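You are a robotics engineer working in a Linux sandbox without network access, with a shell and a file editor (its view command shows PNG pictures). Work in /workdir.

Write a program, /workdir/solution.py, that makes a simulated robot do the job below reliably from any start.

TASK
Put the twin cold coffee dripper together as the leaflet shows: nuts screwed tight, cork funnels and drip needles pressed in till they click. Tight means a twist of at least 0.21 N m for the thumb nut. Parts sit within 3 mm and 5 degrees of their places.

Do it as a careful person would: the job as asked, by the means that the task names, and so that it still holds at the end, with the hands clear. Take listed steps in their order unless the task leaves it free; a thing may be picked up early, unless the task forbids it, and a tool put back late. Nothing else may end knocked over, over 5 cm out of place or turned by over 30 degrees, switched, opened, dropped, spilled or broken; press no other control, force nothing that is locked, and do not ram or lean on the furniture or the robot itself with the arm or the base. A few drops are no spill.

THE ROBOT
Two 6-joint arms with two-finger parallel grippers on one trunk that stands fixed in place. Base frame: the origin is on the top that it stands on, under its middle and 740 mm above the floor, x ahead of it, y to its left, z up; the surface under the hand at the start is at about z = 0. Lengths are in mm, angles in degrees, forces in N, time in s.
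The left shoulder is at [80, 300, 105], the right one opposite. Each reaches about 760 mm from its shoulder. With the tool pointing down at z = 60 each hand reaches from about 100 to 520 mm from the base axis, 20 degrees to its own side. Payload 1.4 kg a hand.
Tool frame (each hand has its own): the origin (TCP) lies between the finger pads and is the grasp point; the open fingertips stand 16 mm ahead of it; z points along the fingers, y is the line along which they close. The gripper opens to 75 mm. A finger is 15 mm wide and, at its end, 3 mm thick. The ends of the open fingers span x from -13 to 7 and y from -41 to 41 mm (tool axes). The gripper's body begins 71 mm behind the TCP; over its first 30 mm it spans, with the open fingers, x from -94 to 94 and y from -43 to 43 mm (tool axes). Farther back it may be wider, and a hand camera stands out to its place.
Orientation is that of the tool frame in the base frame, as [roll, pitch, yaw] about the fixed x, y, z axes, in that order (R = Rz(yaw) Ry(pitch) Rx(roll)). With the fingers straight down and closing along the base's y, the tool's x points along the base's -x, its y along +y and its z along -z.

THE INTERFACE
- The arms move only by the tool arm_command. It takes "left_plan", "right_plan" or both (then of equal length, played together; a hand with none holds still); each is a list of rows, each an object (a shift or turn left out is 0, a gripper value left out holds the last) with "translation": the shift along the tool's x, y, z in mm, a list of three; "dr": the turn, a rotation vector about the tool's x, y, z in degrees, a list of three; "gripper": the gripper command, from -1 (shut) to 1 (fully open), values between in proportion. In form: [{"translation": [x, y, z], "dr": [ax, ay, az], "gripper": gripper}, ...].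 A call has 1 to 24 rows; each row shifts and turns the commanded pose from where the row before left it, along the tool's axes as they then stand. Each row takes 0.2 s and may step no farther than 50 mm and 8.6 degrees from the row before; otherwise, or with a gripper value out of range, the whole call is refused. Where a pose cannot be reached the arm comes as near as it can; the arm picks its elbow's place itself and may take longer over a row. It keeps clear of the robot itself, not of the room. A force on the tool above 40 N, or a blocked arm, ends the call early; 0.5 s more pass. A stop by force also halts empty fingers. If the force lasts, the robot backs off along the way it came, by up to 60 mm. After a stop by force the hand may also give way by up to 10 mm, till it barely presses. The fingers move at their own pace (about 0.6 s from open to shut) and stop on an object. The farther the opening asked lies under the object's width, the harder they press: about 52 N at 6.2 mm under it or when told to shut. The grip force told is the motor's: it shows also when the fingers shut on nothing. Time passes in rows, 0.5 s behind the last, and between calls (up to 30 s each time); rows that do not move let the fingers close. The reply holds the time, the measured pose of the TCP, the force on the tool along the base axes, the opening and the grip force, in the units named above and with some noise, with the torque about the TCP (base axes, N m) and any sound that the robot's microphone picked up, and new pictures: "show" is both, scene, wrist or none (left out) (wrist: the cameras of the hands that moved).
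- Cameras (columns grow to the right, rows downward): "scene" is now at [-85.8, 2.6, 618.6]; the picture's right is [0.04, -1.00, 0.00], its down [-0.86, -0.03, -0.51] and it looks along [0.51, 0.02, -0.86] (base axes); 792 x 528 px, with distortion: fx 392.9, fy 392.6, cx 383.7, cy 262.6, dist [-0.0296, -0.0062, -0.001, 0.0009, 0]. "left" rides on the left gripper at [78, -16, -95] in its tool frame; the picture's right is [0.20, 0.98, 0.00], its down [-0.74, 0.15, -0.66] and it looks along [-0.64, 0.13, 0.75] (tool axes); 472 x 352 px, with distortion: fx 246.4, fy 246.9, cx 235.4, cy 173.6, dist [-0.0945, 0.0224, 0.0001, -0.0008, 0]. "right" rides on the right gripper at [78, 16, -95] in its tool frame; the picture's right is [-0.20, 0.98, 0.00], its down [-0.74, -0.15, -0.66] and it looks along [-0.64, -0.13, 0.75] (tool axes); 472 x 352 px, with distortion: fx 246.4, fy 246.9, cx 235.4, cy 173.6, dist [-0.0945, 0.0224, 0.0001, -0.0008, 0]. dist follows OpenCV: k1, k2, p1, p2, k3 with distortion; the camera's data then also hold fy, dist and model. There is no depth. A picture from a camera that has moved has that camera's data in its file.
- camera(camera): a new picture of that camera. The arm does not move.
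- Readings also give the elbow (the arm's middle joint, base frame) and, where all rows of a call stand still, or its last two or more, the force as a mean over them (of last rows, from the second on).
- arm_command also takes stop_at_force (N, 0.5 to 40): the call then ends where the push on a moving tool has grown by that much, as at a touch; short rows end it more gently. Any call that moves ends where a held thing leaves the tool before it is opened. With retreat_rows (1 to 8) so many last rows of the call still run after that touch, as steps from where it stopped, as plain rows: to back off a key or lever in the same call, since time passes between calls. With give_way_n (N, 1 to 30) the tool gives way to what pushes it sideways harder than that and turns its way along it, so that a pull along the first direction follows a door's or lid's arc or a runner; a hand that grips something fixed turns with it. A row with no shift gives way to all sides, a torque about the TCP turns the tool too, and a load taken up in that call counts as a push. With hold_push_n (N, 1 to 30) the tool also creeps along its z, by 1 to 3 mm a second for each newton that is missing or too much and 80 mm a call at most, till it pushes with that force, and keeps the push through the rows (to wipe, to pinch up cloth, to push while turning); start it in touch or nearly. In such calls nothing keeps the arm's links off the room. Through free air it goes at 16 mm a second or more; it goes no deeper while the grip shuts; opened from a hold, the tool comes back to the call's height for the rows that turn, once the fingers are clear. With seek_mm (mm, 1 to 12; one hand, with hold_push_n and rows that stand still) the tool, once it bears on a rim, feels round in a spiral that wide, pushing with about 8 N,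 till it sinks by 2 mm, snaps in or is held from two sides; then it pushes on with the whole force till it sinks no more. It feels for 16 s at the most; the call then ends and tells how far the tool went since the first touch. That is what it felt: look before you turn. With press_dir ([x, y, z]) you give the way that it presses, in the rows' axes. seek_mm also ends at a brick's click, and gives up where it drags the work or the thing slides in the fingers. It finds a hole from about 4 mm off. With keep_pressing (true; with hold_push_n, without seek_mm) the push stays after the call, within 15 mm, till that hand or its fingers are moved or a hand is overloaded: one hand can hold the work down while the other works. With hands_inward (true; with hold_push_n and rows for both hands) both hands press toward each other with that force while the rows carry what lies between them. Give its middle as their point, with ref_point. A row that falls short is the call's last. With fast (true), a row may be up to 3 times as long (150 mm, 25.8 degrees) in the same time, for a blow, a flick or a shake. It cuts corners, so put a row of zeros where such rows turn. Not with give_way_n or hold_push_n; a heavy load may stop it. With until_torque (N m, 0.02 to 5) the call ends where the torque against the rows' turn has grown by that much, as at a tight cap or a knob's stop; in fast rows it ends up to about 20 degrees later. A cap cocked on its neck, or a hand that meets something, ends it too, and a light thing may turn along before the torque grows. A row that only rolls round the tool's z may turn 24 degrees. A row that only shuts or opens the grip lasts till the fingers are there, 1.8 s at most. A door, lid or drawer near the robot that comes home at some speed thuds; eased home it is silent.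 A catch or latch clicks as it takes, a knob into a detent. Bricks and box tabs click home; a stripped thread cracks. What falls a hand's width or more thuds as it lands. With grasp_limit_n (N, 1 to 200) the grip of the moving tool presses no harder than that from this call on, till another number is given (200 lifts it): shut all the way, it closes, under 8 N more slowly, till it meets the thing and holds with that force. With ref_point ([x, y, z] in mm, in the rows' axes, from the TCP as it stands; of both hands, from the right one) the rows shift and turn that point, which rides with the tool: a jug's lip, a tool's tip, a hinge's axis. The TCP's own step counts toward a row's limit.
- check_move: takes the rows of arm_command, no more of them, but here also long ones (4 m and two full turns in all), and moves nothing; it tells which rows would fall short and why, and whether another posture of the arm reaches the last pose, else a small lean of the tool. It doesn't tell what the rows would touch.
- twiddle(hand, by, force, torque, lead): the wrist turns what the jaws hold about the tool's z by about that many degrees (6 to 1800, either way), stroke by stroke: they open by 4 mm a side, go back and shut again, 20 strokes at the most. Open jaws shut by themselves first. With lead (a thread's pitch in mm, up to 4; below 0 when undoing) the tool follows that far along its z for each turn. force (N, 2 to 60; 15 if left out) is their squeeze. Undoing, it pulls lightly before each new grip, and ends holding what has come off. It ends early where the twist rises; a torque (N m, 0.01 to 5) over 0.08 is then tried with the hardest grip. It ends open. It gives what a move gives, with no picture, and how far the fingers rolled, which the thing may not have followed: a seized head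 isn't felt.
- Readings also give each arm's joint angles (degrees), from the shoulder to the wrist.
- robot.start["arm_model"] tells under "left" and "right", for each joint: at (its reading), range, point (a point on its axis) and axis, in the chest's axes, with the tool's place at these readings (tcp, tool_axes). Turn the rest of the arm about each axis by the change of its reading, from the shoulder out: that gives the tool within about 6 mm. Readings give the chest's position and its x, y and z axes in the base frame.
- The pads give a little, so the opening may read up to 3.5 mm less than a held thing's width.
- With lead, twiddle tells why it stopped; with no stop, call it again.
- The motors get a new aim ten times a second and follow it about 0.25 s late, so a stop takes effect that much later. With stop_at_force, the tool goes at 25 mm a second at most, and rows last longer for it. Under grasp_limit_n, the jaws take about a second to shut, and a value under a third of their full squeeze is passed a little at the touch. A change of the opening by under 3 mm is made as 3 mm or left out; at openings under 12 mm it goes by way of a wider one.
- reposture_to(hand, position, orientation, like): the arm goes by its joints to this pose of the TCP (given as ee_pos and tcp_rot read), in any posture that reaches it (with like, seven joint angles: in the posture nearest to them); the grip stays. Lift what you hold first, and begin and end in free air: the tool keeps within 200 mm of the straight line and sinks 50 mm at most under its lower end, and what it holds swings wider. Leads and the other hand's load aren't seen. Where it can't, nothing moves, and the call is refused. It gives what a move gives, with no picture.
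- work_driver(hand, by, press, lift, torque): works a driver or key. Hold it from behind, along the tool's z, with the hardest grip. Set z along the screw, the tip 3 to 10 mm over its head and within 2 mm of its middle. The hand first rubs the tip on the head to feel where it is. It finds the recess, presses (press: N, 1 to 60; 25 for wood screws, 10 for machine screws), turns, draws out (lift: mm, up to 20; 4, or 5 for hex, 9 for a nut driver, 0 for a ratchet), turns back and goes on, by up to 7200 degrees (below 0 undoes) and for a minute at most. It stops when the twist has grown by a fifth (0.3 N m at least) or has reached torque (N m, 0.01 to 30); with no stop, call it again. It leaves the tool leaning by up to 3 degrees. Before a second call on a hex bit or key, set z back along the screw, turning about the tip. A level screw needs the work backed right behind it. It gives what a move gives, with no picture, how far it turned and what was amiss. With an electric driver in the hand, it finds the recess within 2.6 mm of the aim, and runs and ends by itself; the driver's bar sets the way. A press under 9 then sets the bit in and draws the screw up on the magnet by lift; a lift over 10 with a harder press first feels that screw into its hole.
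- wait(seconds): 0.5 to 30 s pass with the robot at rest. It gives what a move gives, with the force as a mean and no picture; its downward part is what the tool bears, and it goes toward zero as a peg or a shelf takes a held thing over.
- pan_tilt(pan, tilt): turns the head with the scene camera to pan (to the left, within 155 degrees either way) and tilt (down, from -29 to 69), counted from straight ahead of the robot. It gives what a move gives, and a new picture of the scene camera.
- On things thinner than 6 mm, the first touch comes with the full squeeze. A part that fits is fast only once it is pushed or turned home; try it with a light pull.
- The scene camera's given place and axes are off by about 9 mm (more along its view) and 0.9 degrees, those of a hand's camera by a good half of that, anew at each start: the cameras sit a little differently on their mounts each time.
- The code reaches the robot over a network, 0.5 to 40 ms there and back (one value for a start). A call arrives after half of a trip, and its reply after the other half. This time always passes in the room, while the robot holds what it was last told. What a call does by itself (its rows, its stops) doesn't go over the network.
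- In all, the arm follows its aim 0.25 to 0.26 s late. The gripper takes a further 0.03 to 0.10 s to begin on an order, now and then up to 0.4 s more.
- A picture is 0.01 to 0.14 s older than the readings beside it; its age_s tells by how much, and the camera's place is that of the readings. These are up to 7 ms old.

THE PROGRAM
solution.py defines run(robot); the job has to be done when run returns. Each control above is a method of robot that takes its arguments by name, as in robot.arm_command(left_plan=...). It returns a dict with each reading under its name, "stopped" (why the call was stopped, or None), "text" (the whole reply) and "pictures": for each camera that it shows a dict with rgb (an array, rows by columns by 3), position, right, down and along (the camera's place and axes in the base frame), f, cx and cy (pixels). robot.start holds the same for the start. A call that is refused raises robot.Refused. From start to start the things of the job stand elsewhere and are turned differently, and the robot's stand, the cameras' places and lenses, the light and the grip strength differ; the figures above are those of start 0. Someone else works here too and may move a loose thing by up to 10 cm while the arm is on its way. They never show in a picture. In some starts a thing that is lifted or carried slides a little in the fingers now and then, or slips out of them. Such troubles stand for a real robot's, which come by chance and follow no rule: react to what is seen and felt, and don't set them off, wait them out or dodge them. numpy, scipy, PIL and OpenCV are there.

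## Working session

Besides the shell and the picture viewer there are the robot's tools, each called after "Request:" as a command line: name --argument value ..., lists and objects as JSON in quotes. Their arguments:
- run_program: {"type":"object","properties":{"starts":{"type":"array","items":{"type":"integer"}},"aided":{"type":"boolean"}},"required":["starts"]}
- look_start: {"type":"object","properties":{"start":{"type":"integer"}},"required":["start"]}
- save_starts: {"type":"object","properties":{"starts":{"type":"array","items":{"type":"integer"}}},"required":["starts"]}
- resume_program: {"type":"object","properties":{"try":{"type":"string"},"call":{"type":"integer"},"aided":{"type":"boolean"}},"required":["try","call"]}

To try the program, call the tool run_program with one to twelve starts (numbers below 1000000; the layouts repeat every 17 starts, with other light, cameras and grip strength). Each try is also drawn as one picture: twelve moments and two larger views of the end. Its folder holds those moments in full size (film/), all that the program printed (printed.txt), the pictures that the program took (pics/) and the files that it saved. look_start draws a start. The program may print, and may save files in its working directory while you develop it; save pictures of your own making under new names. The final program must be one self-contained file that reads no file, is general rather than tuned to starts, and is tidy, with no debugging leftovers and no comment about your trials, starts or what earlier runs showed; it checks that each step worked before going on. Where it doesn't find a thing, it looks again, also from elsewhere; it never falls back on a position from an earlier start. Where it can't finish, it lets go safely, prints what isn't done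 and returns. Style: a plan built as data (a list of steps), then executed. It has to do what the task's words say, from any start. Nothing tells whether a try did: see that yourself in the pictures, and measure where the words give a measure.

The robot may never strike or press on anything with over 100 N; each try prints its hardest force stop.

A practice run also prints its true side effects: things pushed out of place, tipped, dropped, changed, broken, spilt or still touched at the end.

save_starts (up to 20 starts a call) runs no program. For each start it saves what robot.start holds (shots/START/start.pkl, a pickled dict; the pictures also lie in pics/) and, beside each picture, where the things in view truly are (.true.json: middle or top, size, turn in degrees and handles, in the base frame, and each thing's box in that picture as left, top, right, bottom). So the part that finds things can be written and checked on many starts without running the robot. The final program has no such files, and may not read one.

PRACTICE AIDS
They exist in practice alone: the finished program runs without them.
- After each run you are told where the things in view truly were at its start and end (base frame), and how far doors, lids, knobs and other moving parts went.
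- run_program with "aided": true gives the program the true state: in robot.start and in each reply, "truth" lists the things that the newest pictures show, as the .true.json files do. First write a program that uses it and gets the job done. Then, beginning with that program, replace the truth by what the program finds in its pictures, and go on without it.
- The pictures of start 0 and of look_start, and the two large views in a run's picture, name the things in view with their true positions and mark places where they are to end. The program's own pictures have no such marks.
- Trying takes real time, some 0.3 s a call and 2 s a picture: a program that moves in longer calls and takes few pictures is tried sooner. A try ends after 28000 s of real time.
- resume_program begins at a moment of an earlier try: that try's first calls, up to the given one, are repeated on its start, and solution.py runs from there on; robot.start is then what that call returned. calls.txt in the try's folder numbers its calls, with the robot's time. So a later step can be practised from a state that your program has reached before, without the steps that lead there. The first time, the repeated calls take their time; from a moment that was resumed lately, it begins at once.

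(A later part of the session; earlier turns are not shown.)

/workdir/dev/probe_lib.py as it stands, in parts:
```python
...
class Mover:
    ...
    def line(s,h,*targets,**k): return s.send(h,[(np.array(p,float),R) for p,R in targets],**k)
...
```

View /workdir/start0/pics/000_scene.png

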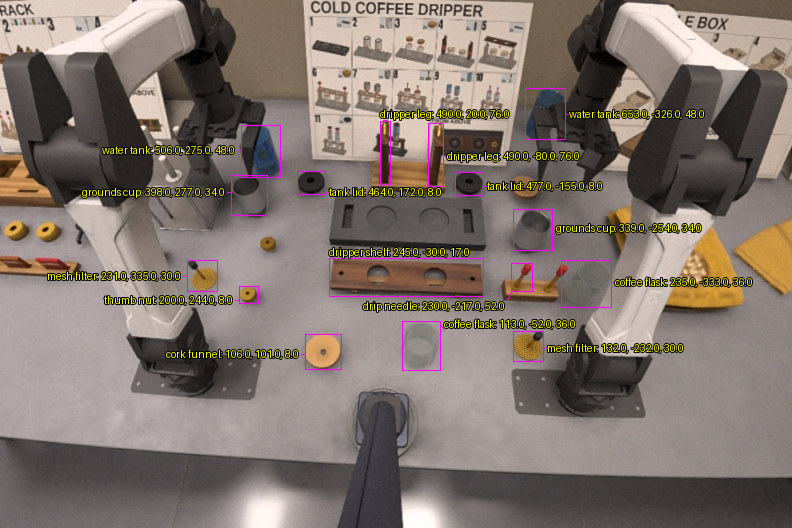

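```bash
cd /workdir; ls runs/005_start0 runs/005_start0/pics runs/006_start0/pics runs/007_start0/pics runs/005_start0/film | head -120; cat dev/mont.py; cat runs/007_start0/calls.txt | head -20
```

```text
runs/005_start0:
film
film.png
log.pkl
pics
printed.txt
solution.py

runs/005_start0/film:
00_0s.png
01_0s.png
02_0s.png
03_0s.png
04_0s.png
05_0s.png
06_0s.png
07_0s.png
08_0s.png
09_0s.png
10_0s.png
11_0s.png

runs/005_start0/pics:
000_left.json
000_left.png
000_right.json
000_right.png
000_scene.json
000_scene.png

runs/006_start0/pics:
000_left.json
000_left.png
000_right.json
000_right.png
000_scene.json
000_scene.png
005_left.json
005_left.png
006_left.json
006_left.png
007_left.json
007_left.png
008_left.json
008_left.png
010_left.json
010_left.png
011_left.json
011_left.png
012_left.json
012_left.png
013_left.json
013_left.png
019_right.json
019_right.png
020_right.json
020_right.png
021_right.json
021_right.png
022_right.json
022_right.png
024_right.json
024_right.png
025_right.json
025_right.png
026_right.json
026_right.png
027_right.json
027_right.png

runs/007_start0/pics:
000_left.json
000_left.png
000_right.json
000_right.png
000_scene.json
000_scene.png
import sys
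from PIL import Image, ImageDraw
def mont(files,out,cols=3,scale=1.0):
    ims=[Image.open(f).convert('RGB') for f in files]
    ims=[i.resize((int(i.width*scale),int(i.height*scale)),Image.LANCZOS) for i in ims]
    w=max(i.width for i in ims);h=max(i.height for i in ims)
    M=Image.new('RGB',(w*cols,h*((len(ims)+cols-1)//cols)))
    for k,i in enumerate(ims):
        ImageDraw.Draw(i).text((3,3),files[k].split('/')[-1],fill=(255,0,255))
        M.paste(i,((k%cols)*w,(k//cols)*h))
    M.save(out)
if __name__=='__main__': mont(sys.argv[4:],sys.argv[1],int(sys.argv[2]),float(sys.argv[3]))
1 1.5 s reposture_to
2 2.9 s arm_command
3 3.8 s arm_command
4 6.8 s arm_command
5 7.9 s arm_command
6 10.9 s arm_command
7 11.8 s arm_command
8 14.7 s arm_command
9 15.7 s arm_command
10 18.6 s arm_command
11 19.6 s arm_command
12 20.7 s arm_command
13 21.9 s arm_command
14 23.0 s arm_command
15 24.1 s arm_command
16 25.3 s arm_command
17 26.4 s arm_command
18 27.6 s arm_command
19 28.6 s arm_command
20 30.5 s arm_command
```

```bash
cd /workdir; python3 -c "
from PIL import Image
import glob
for f in sorted(glob.glob('runs/004_start0/film/*'))[:14]: print(f,Image.open(f).size)
print(Image.open('runs/004_start0/film.png').size)
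"; ls runs/004_start0/pics | grep png | tr '\n' ' '
```

```text
runs/004_start0/film/00_0s.png (640, 400)
runs/004_start0/film/01_9s.png (640, 400)
runs/004_start0/film/02_21s.png (640, 400)
runs/004_start0/film/03_47s.png (640, 400)
runs/004_start0/film/04_62s.png (640, 400)
runs/004_start0/film/05_78s.png (640, 400)
runs/004_start0/film/06_97s.png (640, 400)
runs/004_start0/film/07_112s.png (640, 400)
runs/004_start0/film/08_125s.png (640, 400)
runs/004_start0/film/09_149s.png (640, 400)
runs/004_start0/film/10_162s.png (640, 400)
runs/004_start0/film/11_167s.png (640, 400)
(1280, 1000)
000_left.png 000_right.png 000_scene.png 004_scene.png 007_left.png 008_left.png 010_left.png 011_left.png 013_left.png 014_left.png 016_left.png 017_left.png 019_left.png 022_left.png 025_left.png 026_left.png 028_left.png 029_left.png 031_left.png 035_right.png 038_right.png 039_right.png 041_right.png 042_right.png 045_right.png 047_right.png 048_right.png 050_right.png 053_right.png 058_left.png 058_scene.png 061_left.png 061_scene.png 063_left.png 063_scene.png 065_left.png 065_scene.png 
```

View /workdir/runs/007_start0/film.png

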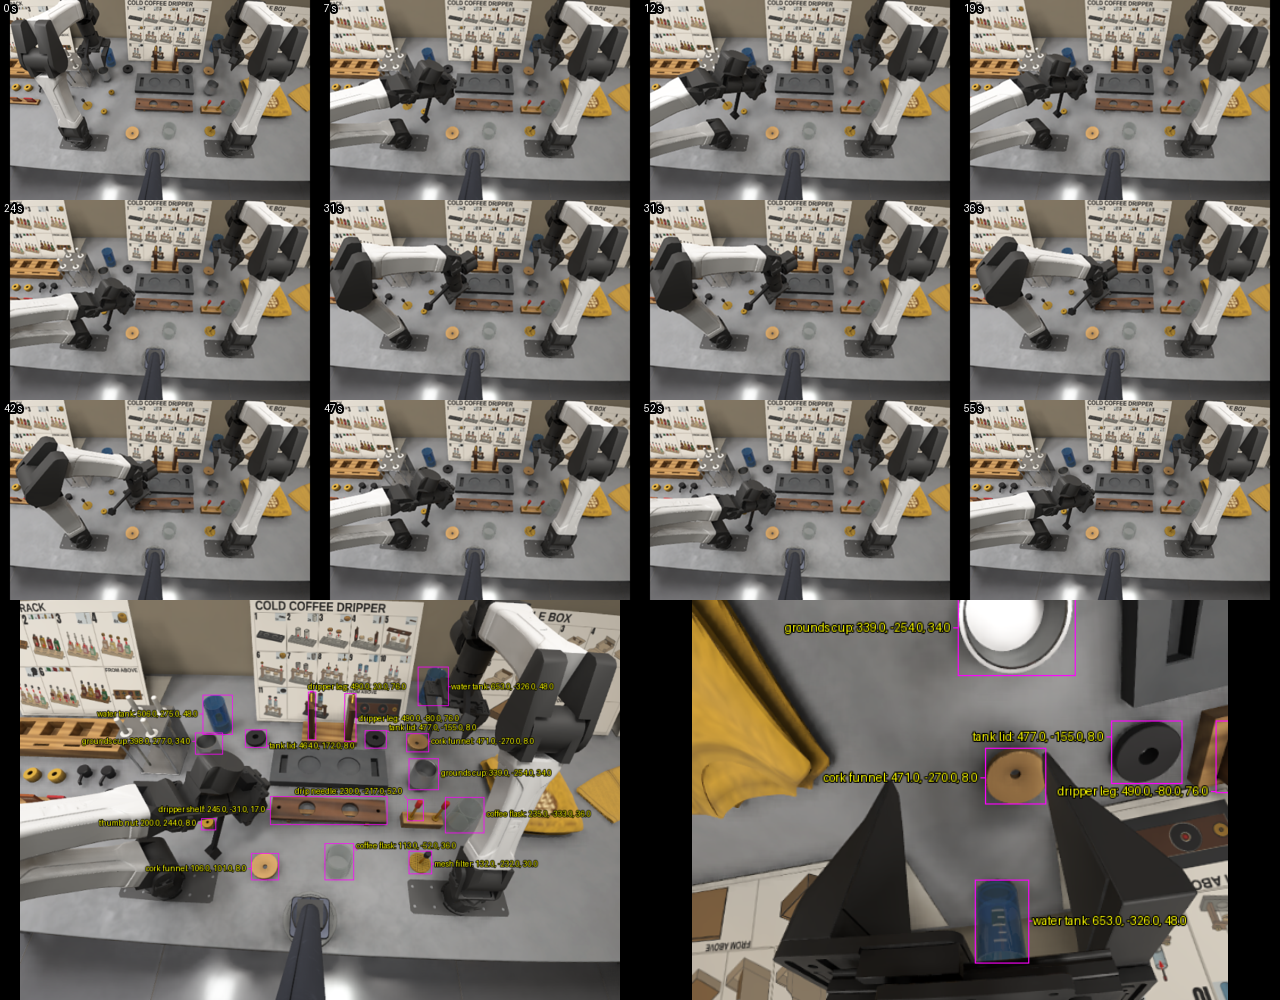

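```bash
mkdir -p /workdir/src; cd /workdir/src
cat > a_geometry.py <<'EOF'
import cv2
import numpy as np
from scipy.optimize import least_squares
from scipy.spatial.transform import Rotation

# ---------------------------------------------------------------------------
# Poses: 4 x 4 matrices, lengths in mm, angles in degrees
# ---------------------------------------------------------------------------
X, Y, Z = 0, 1, 2
UP = np.array([0.0, 0.0, 1.0])
norm = np.linalg.norm
inv = np.linalg.inv


def turn(axis, angle):
    """Rotation about a coordinate axis; an array of angles gives a stack of poses."""
    angle = np.radians(angle)
    pose = np.zeros(np.shape(angle) + (4, 4))
    i, j = (axis + 1) % 3, (axis + 2) % 3
    pose[..., axis, axis] = pose[..., 3, 3] = 1
    pose[..., i, i] = pose[..., j, j] = np.cos(angle)
    pose[..., j, i] = np.sin(angle)
    pose[..., i, j] = -np.sin(angle)
    return pose


def shift(x=0.0, y=0.0, z=0.0):
    pose = np.eye(4)
    pose[:3, 3] = x, y, z
    return pose


def nudge(step, about=(0.0, 0.0, 0.0)):
    """Motion made of a shift (step[:3]) and a rotation vector (step[3:]) about a point."""
    pose = np.eye(4)
    pose[:3, :3] = cv2.Rodrigues(np.radians(np.asarray(step[3:], float)))[0]
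    pose[:3, 3] = step[:3] + (about - pose[:3, :3] @ about)
    return pose


def rotation_vector(pose):
    return Rotation.from_matrix(pose[..., :3, :3]).as_rotvec(degrees=True)


def difference(goal, pose, about):
    """The step for nudge() that takes pose to goal."""
    motion = goal @ inv(pose)
    return np.r_[apply(motion, about) - about, rotation_vector(motion)]


def apply(pose, points):
    return np.asarray(points, float) @ pose[:3, :3].T + pose[:3, 3]


def blend(start, end, share):
    return nudge(share * difference(end, start, start[:3, 3]), start[:3, 3]) @ start


def standing(x, y, z=0.0, yaw=0.0):
    return shift(x, y, z) @ turn(Z, yaw)


def yaw_of(pose):
    return float(np.degrees(np.arctan2(pose[1, 0], pose[0, 0])))


def tilt_of(pose):
    return float(np.degrees(np.arccos(np.clip(pose[2, 2], -1, 1))))


def wrap(angle, period=360.0):
    return (angle + period / 2) % period - period / 2


def tool_pose(point, heading, lean):
    """Fingers pointing down, leaning towards the heading, and closing level across it."""
    return shift(*point) @ turn(Z, heading) @ turn(Y, 180.0 - lean)


# ---------------------------------------------------------------------------
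# Arm kinematics, in terms of what the motors read
# ---------------------------------------------------------------------------
SIDES = {"left": 1, "right": -1}
JOINT_RANGE = np.array([[-148, 148], [-88, 118], [2, 175], [-88, 88], [-88, 88], [-118, 118]], float)
JOINT_STIFFNESS = np.radians([80e3, 80e3, 80e3, 10e3, 10e3, 10e3])  # N mm per degree
JOINT_AXES = (Z, Y, Y, Y, X, Z)
LINKS = [shift(60, 0, 0), shift(20, 0, 105.1), shift(0, 0, 264), shift(-60, 0, 245), shift(0, 0, 74), shift()]
WRIST_TO_TCP = shift(44, 0, 166.3)
ARM_SPACING = 300.0


def link_poses(joints, side):
    """Poses of the six links and of the tool; joints may be a stack."""
    pose, poses = shift(y=side * ARM_SPACING), []
    for k, (link, axis) in enumerate(zip(LINKS, JOINT_AXES)):
        pose = pose @ link @ turn(axis, joints[..., k])
        poses.append(pose)
    return poses + [pose @ WRIST_TO_TCP]


def inverse_kinematics(tool, side):
    """Joint angles for a tool pose or a stack of them; NaN where the arm is too short."""
    wrist = (tool @ inv(WRIST_TO_TCP))[..., :3, 3] - [LINKS[0][0, 3], side * ARM_SPACING, 0]
    waist = np.degrees(np.arctan2(wrist[..., 1], wrist[..., 0]))
    rest = turn(Z, -waist) @ tool
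    pitch = np.arctan2(rest[..., 0, 2], rest[..., 2, 2]) % (2 * np.pi)
    out = np.hypot(wrist[..., 0], wrist[..., 1]) - LINKS[1][0, 3] - LINKS[4][2, 3] * np.sin(pitch)
    high = wrist[..., 2] - LINKS[1][2, 3] - LINKS[4][2, 3] * np.cos(pitch)
    upper, fore = LINKS[2][2, 3], norm(LINKS[3][:3, 3])
    cosine = (out ** 2 + high ** 2 - upper ** 2 - fore ** 2) / (2 * upper * fore)
    bend = np.arccos(np.where(np.abs(cosine) <= 1, cosine, np.nan))
    shoulder = np.arctan2(out, high) - np.arctan2(fore * np.sin(bend), upper + fore * np.cos(bend))
    elbow = bend - np.arctan2(LINKS[3][0, 3], LINKS[3][2, 3])
    swing = -np.arcsin(np.clip(rest[..., 1, 2], -1, 1))
    roll = np.arctan2(rest[..., 1, 0], rest[..., 1, 1])
    return np.degrees(np.stack([np.radians(waist), shoulder, elbow, pitch - shoulder - elbow, swing, roll], -1))


def joint_margin(joints):
    """Degrees left to the nearest joint limit; far below zero where there is no solution."""
    margin = np.minimum(joints - JOINT_RANGE[:, 0], JOINT_RANGE[:, 1] - joints).min(-1)
    return np.nan_to_num(margin, nan=-99.0)
EOF
cd /workdir; python3 - <<'EOF'
import sys,pickle
sys.path.insert(0,'dev')
exec(open('src/a_geometry.py').read())
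d=pickle.load(open('shots/3/start.pkl','rb'))
print(d.keys())
for h,s in SIDES.items():
    T=np.eye(4);T[:3,:3]=Rotation.from_euler('xyz',d[h+'_tcp_rot'],degrees=True).as_matrix();T[:3,3]=d[h+'_ee_pos']
    q=inverse_kinematics(T,s);print(q,d[h+'_joint angles'],np.abs(link_poses(q,s)[-1]-T).max())
print(d['arm_model']['left'])
print({k:v for k,v in d['pictures']['left'].items() if k!='rgb'})
log=pickle.load(open('runs/007_start0/log.pkl','rb'))
for n,k,o in log[1:4]: print(n,o['text'][:1500],[x for x in o])
EOF
```

```text
dict_keys(['stopped', 'text', 'clock', 'left_ee_pos', 'left_tcp_rot', 'left_contact_force', 'left_moment', 'left_grip_width', 'left_gripper_force', 'left_joint angles', 'left_elbow', 'right_ee_pos', 'right_tcp_rot', 'right_contact_force', 'right_moment', 'right_grip_width', 'right_gripper_force', 'right_joint angles', 'right_elbow', 'chest position', 'chest axes', 'head pan, tilt', 'pictures', 'arm_model'])
[57.35473787 22.74271756 80.71876616 76.11797128 -0.27045003 57.25573041] [-57.4, 22.7, 0.0, 80.7, 76.1, 90.2, -57.3] 5.684341886080802e-14
[ 0.40997491 25.98310547 73.34628172 82.56697925 -0.41689226  0.50970802] [0.4, 26.1, 0.0, 73.2, 82.6, 89.6, 0.5] 7.105427357601002e-14
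{'at': [-57.39, 22.75, 0.0, 80.69, 76.14, 90.23, -57.27], 'range': [[-148.0, 173.0], [-88.0, 118.0], [0.0, 0.0], [2.0, 175.0], [-88.0, 88.0], [2.0, 178.0], [-118.0, 118.0]], 'point': [[60.0, 300.0, -40.9], [70.8, 316.8, 0.0], [70.8, 316.8, 0.0], [125.8, 402.8, 243.5], [261.7, 615.3, 244.9], [283.3, 649.0, 171.2], [262.0, 616.1, 135.6]], 'axis': [[0.0, 0.0, -1.0], [-0.8424, 0.5389, 0.0], [0.0, 0.0, 0.0], [-0.8424, 0.5389, 0.0], [-0.8424, 0.5389, 0.0], [0.5388, 0.8424, 0.0072], [-0.0006, -0.0082, 1.0]], 'slides': [False, False, False, False, False, False, False], 'tcp': [218.1, 617.0, 4.6], 'tool_axes': [[-1.0, -0.0021, -0.0006], [-0.0021, 1.0, 0.0082], [0.0006, 0.0082, -1.0]]}
{'position': array([139.8, 599.8, 204.8]), 'right': array([-0.2039,  0.9789,  0.0087]), 'down': array([0.7393, 0.1481, 0.6568]), 'along': array([ 0.6417,  0.1404, -0.754 ]), 'f': 246.4, 'cx': 235.4, 'cy': 173.6, 'fy': 246.9, 'dist': array([-0.0945,  0.0224,  0.0001, -0.0008,  0.    ]), 'model': 'radial', 'age_s': 0.019}
reposture_to clock: 1.5
left_ee_pos: [230.6, 128.4, 122.4]
left_tcp_rot: [-179.4, 45.0, 134.8]
left_contact_force: [2.0, 0.3, 3.1]
left_moment: [0.06, 0.02, -0.08]
left_grip_width: 75.0
left_gripper_force: 0.1
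left_joint angles: [44.5, -39.6, 0.0, 139.9, 34.7, 88.8, -0.5]
left_elbow: [-46.0, 404.0, 308.0]
right_ee_pos: [397.9, -296.1, 120.8]
right_tcp_rot: [179.6, -1.5, -179.2]
right_contact_force: [0.9, -0.1, 0.3]
right_moment: [0.0, -0.02, 0.0]
right_grip_width: 75.0
right_gripper_force: 0.0
right_joint angles: [0.5, 26.2, 0.0, 73.5, 81.8, 89.6, -0.3]
right_elbow: [197.3, -299.2, 342.2]
chest position: [-0.1, -0.0, 105.1]
chest axes: [[1.0, 0.0, 0.0], [0.0, 1.0, 0.0], [0.0, 0.0, 1.0]]
head pan, tilt: [2.0, 59.1] ['stopped', 'text', 'clock', 'left_ee_pos', 'left_tcp_rot', 'left_contact_force', 'left_moment', 'left_grip_width', 'left_gripper_force', 'left_joint angles', 'left_elbow', 'right_ee_pos', 'right_tcp_rot', 'right_contact_force', 'right_moment', 'right_grip_width', 'right_gripper_force', 'right_joint angles', 'right_elbow', 'chest position', 'chest axes', 'head pan, tilt', 'truth', 'pictures']
arm_command clock: 2.9
left_ee_pos: [230.3, 129.9, 121.7]
left_tcp_rot: [179.6, 45.1, 134.6]
left_contact_force: [1.0, 0.2, 1.7]
left_mean force: [1.87, 0.14, 1.57]
left_moment: [0.06, 0.01, -0.07]
left_grip_width: 0.0
left_gripper_force: 38.3
left_joint angles: [45.2, -40.1, 0.0, 140.4, 34.6, 90.2, -0.2]
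left_elbow: [-46.0, 406.0, 307.1]
right_ee_pos: [397.9, -296.1, 120.8]
right_tcp_rot: [179.6, -1.5, -179.2]
right_contact_force: [0.2, -0.7, 0.8]
right_mean force: [-0.21, 0.12, -0.26]
right_moment: [0.02, 0.01, 0.01]
right_grip_width: 75.0
right_gripper_force: 0.1
right_joint angles: [0.5, 26.2, 0.0, 73.5, 81.8, 89.6, -0.3]
right_elbow: [197.3, -299.2, 342.2]
left joints allow a turn about the tool's z of: [130.0, -130.0]
chest position: [-0.1, -0.0, 105.1]
chest axes: [[1.0, 0.0, 0.0], [0.0, 1.0, 0.0], [0.0, 0.0, 1.0]]
head pan, tilt: [2.0, 59.1] ['stopped', 'text', 'clock', 'left_ee_pos', 'left_tcp_rot', 'left_contact_force', 'left_mean force', 'left_moment', 'left_grip_width', 'left_gripper_force', 'left_joint angles', 'left_elbow', 'right_ee_pos', 'right_tcp_rot', 'right_contact_force', 'right_mean force', 'right_moment', 'right_grip_width', 'right_gripper_force', 'right_joint angles', 'right_elbow', "left joints allow a turn about the tool's z of", 'chest position', 'chest axes', 'head pan, tilt', 'truth', 'pictures']
arm_command clock: 3.8
left_ee_pos: [237.3, 117.7, 96.8]
left_tcp_rot: [179.9, 45.2, 134.8]
left_contact_force: [-1.5, 0.0, 0.8]
left_moment: [0.01, -0.01, -0.06]
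left_grip_width: 0.0
left_gripper_force: 37.4
left_joint angles: [46.2, -36.4, 0.0, 144.8, 26.4, 90.8, 0.7]
left_elbow: [-35.1, 399.0, 317.1]
right_ee_pos: [397.9, -296.1, 120.8]
right_tcp_rot: [179.6, -1.5, -179.2]
right_contact_force: [-0.2, 0.5, -0.8]
right_moment: [0.04, 0.02, 0.0]
right_grip_width: 75.0
right_gripper_force: 0.1
right_joint angles: [0.5, 26.2, 0.0, 73.5, 81.8, 89.6, -0.3]
right_elbow: [197.3, -299.2, 342.2]
left joints allow a turn about the tool's z of: [130.0, -120.0]
chest position: [-0.1, -0.0, 105.1]
chest axes: [[1.0, 0.0, 0.0], [0.0, 1.0, 0.0], [0.0, 0.0, 1.0]]
head pan, tilt: [2.0, 59.1] ['stopped', 'text', 'clock', 'left_ee_pos', 'left_tcp_rot', 'left_contact_force', 'left_moment', 'left_grip_width', 'left_gripper_force', 'left_joint angles', 'left_elbow', 'right_ee_pos', 'right_tcp_rot', 'right_contact_force', 'right_moment', 'right_grip_width', 'right_gripper_force', 'right_joint angles', 'right_elbow', "left joints allow a turn about the tool's z of", 'chest position', 'chest axes', 'head pan, tilt', 'truth', 'pictures']
```

```bash
cd /workdir/src
cat > b_shapes.py <<'EOF'


# ---------------------------------------------------------------------------
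# The shapes of the kit, each in its own frame with z = 0 at its foot
# ---------------------------------------------------------------------------
@dataclass(frozen=True)
class Round:
    """An upright cylinder or tube; a ring where bottom and top are equal."""
    radius: float
    bottom: float
    top: float
    bore: float = 0.0
    y: float = 0.0

    def lines(self, eye, spacing):
        lines = []
        for radius, z in {(self.radius, self.bottom), (self.radius, self.top), (self.bore, self.top)}:
            if radius:
                a = np.linspace(0, 2 * np.pi, max(10, int(2 * np.pi * radius / spacing)), endpoint=False)
                lines.append(np.c_[radius * np.cos(a), self.y + radius * np.sin(a), 0 * a + z, -np.sin(a), np.cos(a), 0 * a])
        towards = np.arctan2(eye[1] - self.y, eye[0])
        half = np.arccos(min(1.0, self.radius / max(1e-6, np.hypot(eye[0], eye[1] - self.y))))
        for a in (towards - half, towards + half):
            x, y = self.radius * np.cos(a), self.y + self.radius * np.sin(a)
            lines.append(segment((x, y, self.bottom), (x, y, self.top), spacing))
        return lines

    def crossing(self, start, way, inset):
        """Where along start + t * way a ray is within the outline seen from above."""
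        flat = start[:, :2] - [0, self.y]
        a, b = (way[:, :2] ** 2).sum(1), (flat * way[:, :2]).sum(1)
        root = np.sqrt(np.maximum(b * b - a * ((flat ** 2).sum(1) - (self.radius - inset) ** 2), 0))
        return (-b - root) / a, (-b + root) / a

    def side_distance(self, points):
        radial = np.hypot(points[..., 0], points[..., 1] - self.y)
        return np.maximum(radial - self.radius, self.bore - radial) if self.bore else radial - self.radius


@dataclass(frozen=True)
class Block:
    """A box given by its half lengths; a rectangle where bottom and top are equal."""
    half_x: float
    half_y: float
    bottom: float
    top: float
    y: float = 0.0

    def lines(self, eye, spacing):
        corners = [(i * self.half_x, self.y + j * self.half_y) for i, j in ((1, 1), (-1, 1), (-1, -1), (1, -1))]
        lines = []
        for a, b in zip(corners, corners[1:] + corners[:1]):
            lines += [segment((*a, z), (*b, z), spacing) for z in {self.bottom, self.top}]
            lines.append(segment((*a, self.bottom), (*a, self.top), spacing))
        return lines

    def crossing(self, start, way, inset):
        flat, half = start[:, :2] - [0, self.y], np.array([self.half_x, self.half_y]) - inset
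        a, b = (-half - flat) / way[:, :2], (half - flat) / way[:, :2]
        return np.minimum(a, b).max(1), np.maximum(a, b).min(1)

    def side_distance(self, points):
        return corner_distance(np.abs(points[..., 0]) - self.half_x, np.abs(points[..., 1] - self.y) - self.half_y)


def segment(start, end, spacing):
    """Points along a straight edge, each followed by the edge's direction."""
    start, way = np.asarray(start, float), np.subtract(end, start)
    count = int(norm(way) / spacing)
    points = start + way * ((np.arange(count) + 0.5) / max(count, 1))[:, None]
    return np.c_[points, np.tile(way / max(norm(way), 1e-9), (count, 1))]


def corner_distance(a, b):
    return np.hypot(np.maximum(a, 0), np.maximum(b, 0)) + np.minimum(np.maximum(a, b), 0)


def both(shape):
    return [shape, replace(shape, y=-shape.y)]


@dataclass(frozen=True)
class Shape:
    solids: list
    marks: list = ()
    clear: bool = False

    @property
    def height(self):
        return max(solid.top for solid in self.solids)


STATION, POST = 50.0, 115.0  # distances of a flask and of a leg from the middle of the base
SHAPES = {
    "base": Shape([Block(55, 145, 0, 24)], both(Round(28.5, 24, 24, y=STATION)) + both(Block(28.5, 8.5, 24, 24, y=POST))),
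    "leg rack": Shape([Block(37, 75, 0, 18)]),
    "needle rack": Shape([Block(15, 45, 0, 24)]),
    "flask": Shape([Round(27, 0, 72, 24.5)], clear=True),
    "cork": Shape([Round(28, 7.6, 16), Round(24, 0, 7.6)]),
    "leg": Shape([Block(28, 8, 0, 118), Round(3, 118, 144)]),
    "shelf": Shape([Block(29, 132, 0, 10)], both(Round(20, 10, 10, y=STATION)) + both(Round(4, 10, 10, y=POST))),
    "nut": Shape([Round(13, 0, 16)], [Round(3.1, 16, 16)]),
    "cup": Shape([Round(27, 11, 68, 24), Round(19, 0, 11)]),
    "filter": Shape([Round(23, 0, 3), Round(2, 3, 46), Round(6, 46, 60)]),
    "tank": Shape([Round(28, 7, 95, 25.5), Round(23, 0, 7)], clear=True),
    "needle": Shape([Round(6, 68, 88), Round(3, 0, 68), Round(8, 16, 19)]),
    "lid": Shape([Round(28, 7.5, 16, 8), Round(24, 0, 7.5, 8)]),
}


@dataclass(eq=False)
class Thing:
    kind: str
    pose: np.ndarray
    shape: Shape = None
    loose: bool = True

    def __post_init__(self):
        self.shape = self.shape or SHAPES[self.kind]

    @property
    def foot(self):
        return self.pose[:3, 3]

    def edges(self, eye, spacing):
        """Points on the edges that show from the eye, and the directions of the edges there."""
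        local_eye = apply(inv(self.pose), eye)
        lines = np.vstack([line for piece in [*self.shape.solids, *self.shape.marks] for line in piece.lines(local_eye, spacing)])
        points, directions = apply(self.pose, lines[:, :3]), lines[:, 3:] @ self.pose[:3, :3].T
        shown = ~self.hides(points, eye)
        return points[shown], directions[shown]

    def hides(self, points, eye, inset=0.3):
        start = apply(inv(self.pose), points)
        way = apply(inv(self.pose), eye) - start
        way[np.abs(way) < 1e-9] = 1e-9
        hidden = np.zeros(len(points), bool)
        for solid in self.shape.solids:
            a, b = (solid.bottom + inset - start[:, 2]) / way[:, 2], (solid.top - inset - start[:, 2]) / way[:, 2]
            enter, leave = solid.crossing(start, way, inset)
            hidden |= np.maximum(np.maximum(np.minimum(a, b), enter), 0) < np.minimum(np.minimum(np.maximum(a, b), leave), 1)
        return hidden

    def distance(self, points):
        local = apply(inv(self.pose), points)
        height = local[..., 2]
        return np.min([corner_distance(s.side_distance(local), np.maximum(s.bottom - height, height - s.top)) for s in self.shape.solids], 0)

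    def surface(self, spacing):
        """Points that outline the thing in its own frame, for keeping it clear of others."""
        eyes = [np.array([x, y, 0.0]) for x, y in ((1e4, 0), (0, 1e4), (1e4, 1e4), (1e4, -1e4))]
        points = np.vstack([line[:, :3] for solid in self.shape.solids for eye in eyes for line in solid.lines(eye, spacing)])
        return points[np.unique(np.round(points / (0.7 * spacing)), axis=0, return_index=True)[1]]
EOF
cat > c_vision.py <<'EOF'


# ---------------------------------------------------------------------------
# Pictures, and fitting the edges of known shapes to them
# ---------------------------------------------------------------------------
class View:
    """One picture with the pose of the camera that took it."""

    def __init__(self, picture):
        self.rgb = picture["rgb"]
        self.pose = shift(*picture["position"])
        self.pose[:3, :3] = Rotation.from_matrix(np.c_[picture["right"], picture["down"], picture["along"]]).as_matrix()
        self.focal = np.array([picture["f"], picture.get("fy", picture["f"])])
        self.centre = np.array([picture["cx"], picture["cy"]])
        self.distortion = np.asarray(picture.get("dist", np.zeros(5)), float)
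        self.masked = np.zeros(self.rgb.shape[:2], np.uint8)
        smooth = cv2.GaussianBlur(20 * np.sqrt(self.rgb.astype(np.float32) + 8), (0, 0), 0.6)
        self.gradient = [cv2.Sobel(smooth, -1, dx, 1 - dx) / 8 for dx in (1, 0)]

    @property
    def eye(self):
        return self.pose[:3, 3]

    def to_pixels(self, local):
        flat = local[..., :2] / np.maximum(local[..., 2:], 1e-3)
        x, y = flat[..., 0], flat[..., 1]
        r2 = np.minimum(x * x + y * y, 3)
        k1, k2, p1, p2 = self.distortion[:4]
        gain = 1 + r2 * (k1 + r2 * k2)
        bent = [x * gain + 2 * p1 * x * y + p2 * (r2 + 2 * x * x), y * gain + p1 * (r2 + 2 * y * y) + 2 * p2 * x * y]
        return np.stack(bent, -1) * self.focal + self.centre

    def project(self, points):
        return self.to_pixels(apply(inv(self.pose), points))

    def shows(self, points):
        """Which points fall within the picture and not on a masked part of it."""
        local = apply(inv(self.pose), points)
        pixels = self.to_pixels(local)
        size = np.array(self.rgb.shape[1::-1])
        inside = (local[..., 2] > 20) & ((pixels > 3) & (pixels < size - 4)).all(-1)
        index = np.clip(np.round(pixels), 0, size - 1).astype(int)
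        return inside & (self.masked[index[..., 1], index[..., 0]] == 0)

    def mask_hull(self, points, margin):
        hull = cv2.convexHull(np.clip(self.project(points), -2e4, 2e4).round().astype(np.int32))
        cv2.fillConvexPoly(self.masked, hull, 1)
        cv2.polylines(self.masked, [hull], True, 1, 2 * margin + 1)

    def normals(self, points, directions):
        along = self.project(points + 0.2 * directions) - self.project(points)
        return along[..., ::-1] * [1, -1] / np.maximum(norm(along, axis=-1, keepdims=True), 1e-9)

    def contrast(self, pixels, normals):
        """Strength of the edge across the normals, less what runs the other way."""
        gx, gy = (sample(image, pixels) for image in self.gradient)
        nx, ny = normals[..., :1], normals[..., 1:]
        across, along = (np.sqrt((g * g).mean(-1)) for g in (gx * nx + gy * ny, gx * ny - gy * nx))
        return across - 0.5 * along

    def visible_edges(self, thing, others, pixel_spacing=3.0):
        spacing = np.clip(pixel_spacing * norm(thing.foot - self.eye) / self.focal[0], 1.0, 12.0)
        points, directions = thing.edges(self.eye, spacing)
        keep = self.shows(points)
        for other in others:
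            if other is not thing and keep.any():
                keep[keep] = ~other.hides(points[keep], self.eye)
        return points[keep], directions[keep]

    def nearest_edges(self, points, normals, reach):
        """Offsets in pixels from the points to the nearest strong edges, and their strengths."""
        steps = np.arange(-reach - 0.5, reach + 0.6, 0.5)
        profile = self.contrast(self.project(points)[:, None] + normals[:, None] * steps[:, None], normals[:, None])
        peaks = (profile[:, 1:-1] >= profile[:, :-2]) & (profile[:, 1:-1] > profile[:, 2:])
        merit = peaks * np.minimum(profile[:, 1:-1], 12) * np.exp(-((steps[1:-1] / reach) ** 2))
        best, rows = merit.argmax(1) + 1, np.arange(len(points))
        before, top, after = (profile[rows, best + k] for k in (-1, 0, 1))
        offsets = steps[best] + 0.25 * (before - after) / np.minimum(before - 2 * top + after, -1e-6)
        return np.clip(offsets, -reach, reach), np.where(merit.max(1) > 0, top, 0)

    def evidence(self, points, directions, reach):
        """Normal equations for a small motion of the points in the camera's frame."""
        if not len(points):
            return np.zeros((6, 6)), np.zeros(6)
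        normals = self.normals(points, directions)
        offsets, strengths = self.nearest_edges(points, normals, reach)
        local = apply(inv(self.pose), points)
        pixels = self.to_pixels(local)
        slope = np.stack([((self.to_pixels(local + 0.01 * axis) - pixels) * normals).sum(1) / 0.01 for axis in np.eye(3)], 1)
        jacobian = np.c_[slope, np.radians(np.cross(local, slope))]
        weights = np.clip(strengths - FAINT_EDGE, 0, 3) / 3 / (1 + (offsets / max(0.4, reach / 3)) ** 2)
        return jacobian.T @ (jacobian * weights[:, None]), jacobian.T @ (weights * offsets)

    def agreement(self, thing, others, reach=1.0):
        """Share of the thing's visible edges that the picture bears out, and how many there are."""
        points, directions = self.visible_edges(thing, others)
        if not len(points):
            return 0.0, 0
        offsets, strengths = self.nearest_edges(points, self.normals(points, directions), reach + 1)
        return float(np.mean((np.abs(offsets) < reach) & (strengths > 2 * FAINT_EDGE))), len(points)

    def best_motion(self, points, directions, motions):
        """Which of the motions puts the edge points best on edges of the picture."""
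        moved = points @ motions[:, :3, :3].transpose(0, 2, 1) + motions[:, None, :3, 3]
        strengths = self.contrast(self.project(moved), self.normals(points, directions)[None])
        return motions[np.clip(strengths, 0, 5).mean(1).argmax()]


FAINT_EDGE = 0.7


def sample(image, pixels):
    flat = np.ascontiguousarray(pixels, np.float32).reshape(-1, 2)
    padded = np.resize(flat, (-(-len(flat) // 1024), 1024, 2))
    values = cv2.remap(image, padded, None, cv2.INTER_LINEAR, borderMode=cv2.BORDER_REPLICATE)
    return values.reshape(padded.shape[0] * 1024, -1)[:len(flat)].reshape(pixels.shape[:-1] + (-1,))


def adjust(pairs, others, assign, spread, reaches, start=None):
    """Fit parameters so that things lie on their edges in the pictures.

    pairs lists (view, thing); assign(values) sets the poses of both from the parameters,
    whose prior is zero with the given spread. Returns the values and their uncertainty.
    """
    spread = np.asarray(spread, float)
    values = np.zeros(len(spread)) if start is None else np.array(start, float)

    def relative(trial):
        assign(trial)
        return np.array([inv(view.pose) @ thing.pose for view, thing in pairs])

    for reach in reaches:
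        back = inv(relative(values))
        motions = np.array([relative(values + 1e-3 * unit) @ back for unit in np.eye(len(values))])
        spin = np.degrees(motions[..., [2, 0, 1], [1, 2, 0]] - motions[..., [1, 2, 0], [2, 0, 1]]) / 2
        slopes = np.concatenate([motions[..., :3, 3], spin], -1) / 1e-3
        assign(values)
        matrix, vector = np.diag(spread ** -2), -values * spread ** -2
        for k, (view, thing) in enumerate(pairs):
            information, pull = view.evidence(*view.visible_edges(thing, others), reach)
            matrix += slopes[:, k] @ information @ slopes[:, k].T
            vector += slopes[:, k] @ pull
        values = values + np.linalg.solve(matrix, vector)
    assign(values)
    return values, np.sqrt(np.diag(inv(matrix)))


def align(view, things, others, frame, spread, reaches=(4, 3, 2, 1.5, 1.5), search=None):
    """Move things together onto their edges; spread and search are shifts and turns in a frame."""
    poses = [thing.pose for thing in things]

    def assign(step):
        for thing, pose in zip(things, poses):
            thing.pose = frame @ nudge(step) @ inv(frame) @ pose

    start = np.zeros(6)
    if search is not None:
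        points, directions = (np.vstack(part) for part in zip(*[view.visible_edges(thing, others, 5) for thing in things]))
        if len(points):
            motion = view.best_motion(points, directions, frame @ search @ inv(frame))
            start = difference(inv(frame) @ motion @ frame, np.eye(4), np.zeros(3))
    return adjust([(view, thing) for thing in things], others, assign, np.maximum(spread, 1e-3), reaches, start)


def motion_grid(*ranges):
    """All combinations of six (extent, step) ranges, as a stack of motions."""
    axes = [np.arange(-round(r[0] / r[1]), round(r[0] / r[1]) + 1) * r[1] if r else np.zeros(1) for r in ranges]
    steps = np.stack(np.meshgrid(*axes), -1).reshape(-1, 6)
    motions = np.tile(np.eye(4), (len(steps), 1, 1))
    motions[:, :3, :3] = Rotation.from_rotvec(steps[:, 3:], degrees=True).as_matrix()
    motions[:, :3, 3] = steps[:, :3]
    return motions
EOF
sed -i '1i from dataclasses import dataclass, replace\n' a_geometry.py
cd /workdir; python3 - <<'EOF'
import pickle,numpy as np
log=pickle.load(open('runs/004_start0/log.pkl','rb'))
for i,(n,k,o) in enumerate(log):
    if o.get('pictures'): print(i,n,list(o['pictures']),o.get('left_ee_pos'),o.get('right_ee_pos'),o.get('left_grip_width'),o.get('right_grip_width'))
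seen={}
for n,k,o in log:
    for t in o.get('truth',[]): seen[(t['name'],tuple(t['centre'][:2]))]=t['yaw']
print(sorted(seen.items()))
EOF
```

```text
0 start ['scene', 'right', 'left'] [394.8, 296.3, 116.6] [397.9, -296.4, 120.8] 75.0 75.0
3 pan_tilt ['scene'] [301.2, 449.0, 300.0] [299.2, -450.2, 298.6] 75.0 75.0
5 arm_command ['left'] [334.2, 8.3, 131.5] [299.1, -450.3, 298.4] 75.0 75.0
6 arm_command ['left'] [345.7, 72.3, 104.8] [299.1, -450.3, 298.3] 75.0 75.0
7 arm_command ['left'] [342.9, 2.9, 95.4] [298.9, -450.7, 298.1] 75.0 75.0
8 arm_command ['left'] [222.3, 12.9, 91.8] [298.9, -450.7, 298.0] 75.0 75.0
9 arm_command ['left'] [221.8, 69.0, 90.7] [298.8, -450.7, 298.0] 75.0 75.0
10 arm_command ['left'] [201.4, 242.6, 63.0] [298.8, -450.8, 297.9] 75.0 75.0
11 arm_command ['left'] [391.9, 249.5, 120.0] [298.8, -450.8, 297.8] 75.0 75.0
12 arm_command ['left'] [497.1, 249.1, 137.1] [298.8, -450.8, 297.8] 75.0 75.0
13 arm_command ['left'] [457.8, 136.2, 113.7] [298.7, -450.8, 297.8] 74.8 75.0
15 arm_command ['left'] [230.5, 323.1, 103.0] [298.7, -450.8, 297.7] 75.0 75.0
17 arm_command ['left'] [108.1, -10.5, 74.2] [298.7, -450.8, 297.7] 75.0 75.0
18 arm_command ['left'] [426.5, 182.1, 58.7] [298.6, -450.8, 297.7] 75.0 75.0
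19 arm_command ['left'] [354.2, 282.4, 70.8] [298.6, -450.8, 297.7] 75.0 75.0
20 arm_command ['left'] [454.8, 45.5, 157.1] [298.6, -450.8, 297.7] 75.0 75.0
21 arm_command ['left'] [227.2, 94.8, 59.2] [298.6, -450.8, 297.7] 75.0 75.0
24 arm_command ['right'] [299.3, 450.1, 295.8] [212.3, -247.4, 140.8] 75.0 75.0
26 arm_command ['right'] [299.2, 450.2, 295.4] [206.3, -219.8, 141.0] 75.0 75.0
27 arm_command ['right'] [299.1, 450.3, 295.3] [334.6, -225.9, 115.0] 75.0 75.0
28 arm_command ['right'] [298.8, 450.3, 295.4] [342.2, -124.6, 100.0] 75.0 75.0
29 arm_command ['right'] [298.8, 450.4, 295.3] [345.2, -59.7, 95.9] 75.0 75.0
31 arm_command ['right'] [298.7, 450.4, 295.1] [454.3, -98.6, 158.4] 75.0 75.0
32 arm_command ['right'] [298.7, 450.4, 295.0] [283.9, -81.7, 171.1] 75.0 75.0
33 arm_command ['right'] [298.7, 450.5, 295.0] [265.6, -96.7, 154.2] 75.0 75.0
34 arm_command ['right'] [298.6, 450.5, 294.9] [282.9, -23.0, 121.8] 75.0 75.0
36 arm_command ['right'] [298.5, 450.3, 294.6] [341.7, -106.8, 123.1] 75.0 75.0
40 arm_command ['scene', 'left'] [299.2, 92.4, 322.5] [330.6, -56.5, 278.4] 75.0 75.0
43 arm_command ['scene', 'left'] [299.1, 92.2, 322.8] [332.2, -57.5, 276.4] 75.0 75.0
45 arm_command ['scene', 'left'] [299.1, 92.1, 322.9] [332.3, -57.4, 279.6] 75.0 75.0
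47 arm_command ['scene', 'left'] [299.1, 92.0, 323.0] [331.5, -58.3, 276.3] 75.0 75.0
[(('coffee flask', (113.0, -52.0)), -65.0), (('coffee flask', (235.0, -333.0)), -85.0), (('cork funnel', (106.0, 101.0)), 166.0), (('drip needle', (230.0, -217.0)), 90.0), (('dripper leg', (490.0, -80.0)), -90.0), (('dripper leg', (490.0, 20.0)), -90.0), (('dripper leg', (491.0, 13.0)), -90.0), (('dripper leg', (491.0, 20.0)), -90.0), (('dripper shelf', (245.0, -30.0)), -90.0), (('grounds cup', (339.0, -254.0)), -24.0), (('grounds cup', (398.0, 277.0)), -13.0), (('mesh filter', (132.0, -232.0)), -8.0), (('mesh filter', (231.0, 335.0)), 12.0), (('tank lid', (464.0, 172.0)), 104.0), (('tank lid', (477.0, -155.0)), -170.0), (('thumb nut', (200.0, 244.0)), -12.0), (('water tank', (506.0, 275.0)), -175.0), (('water tank', (653.0, -326.0)), -99.0)]
```

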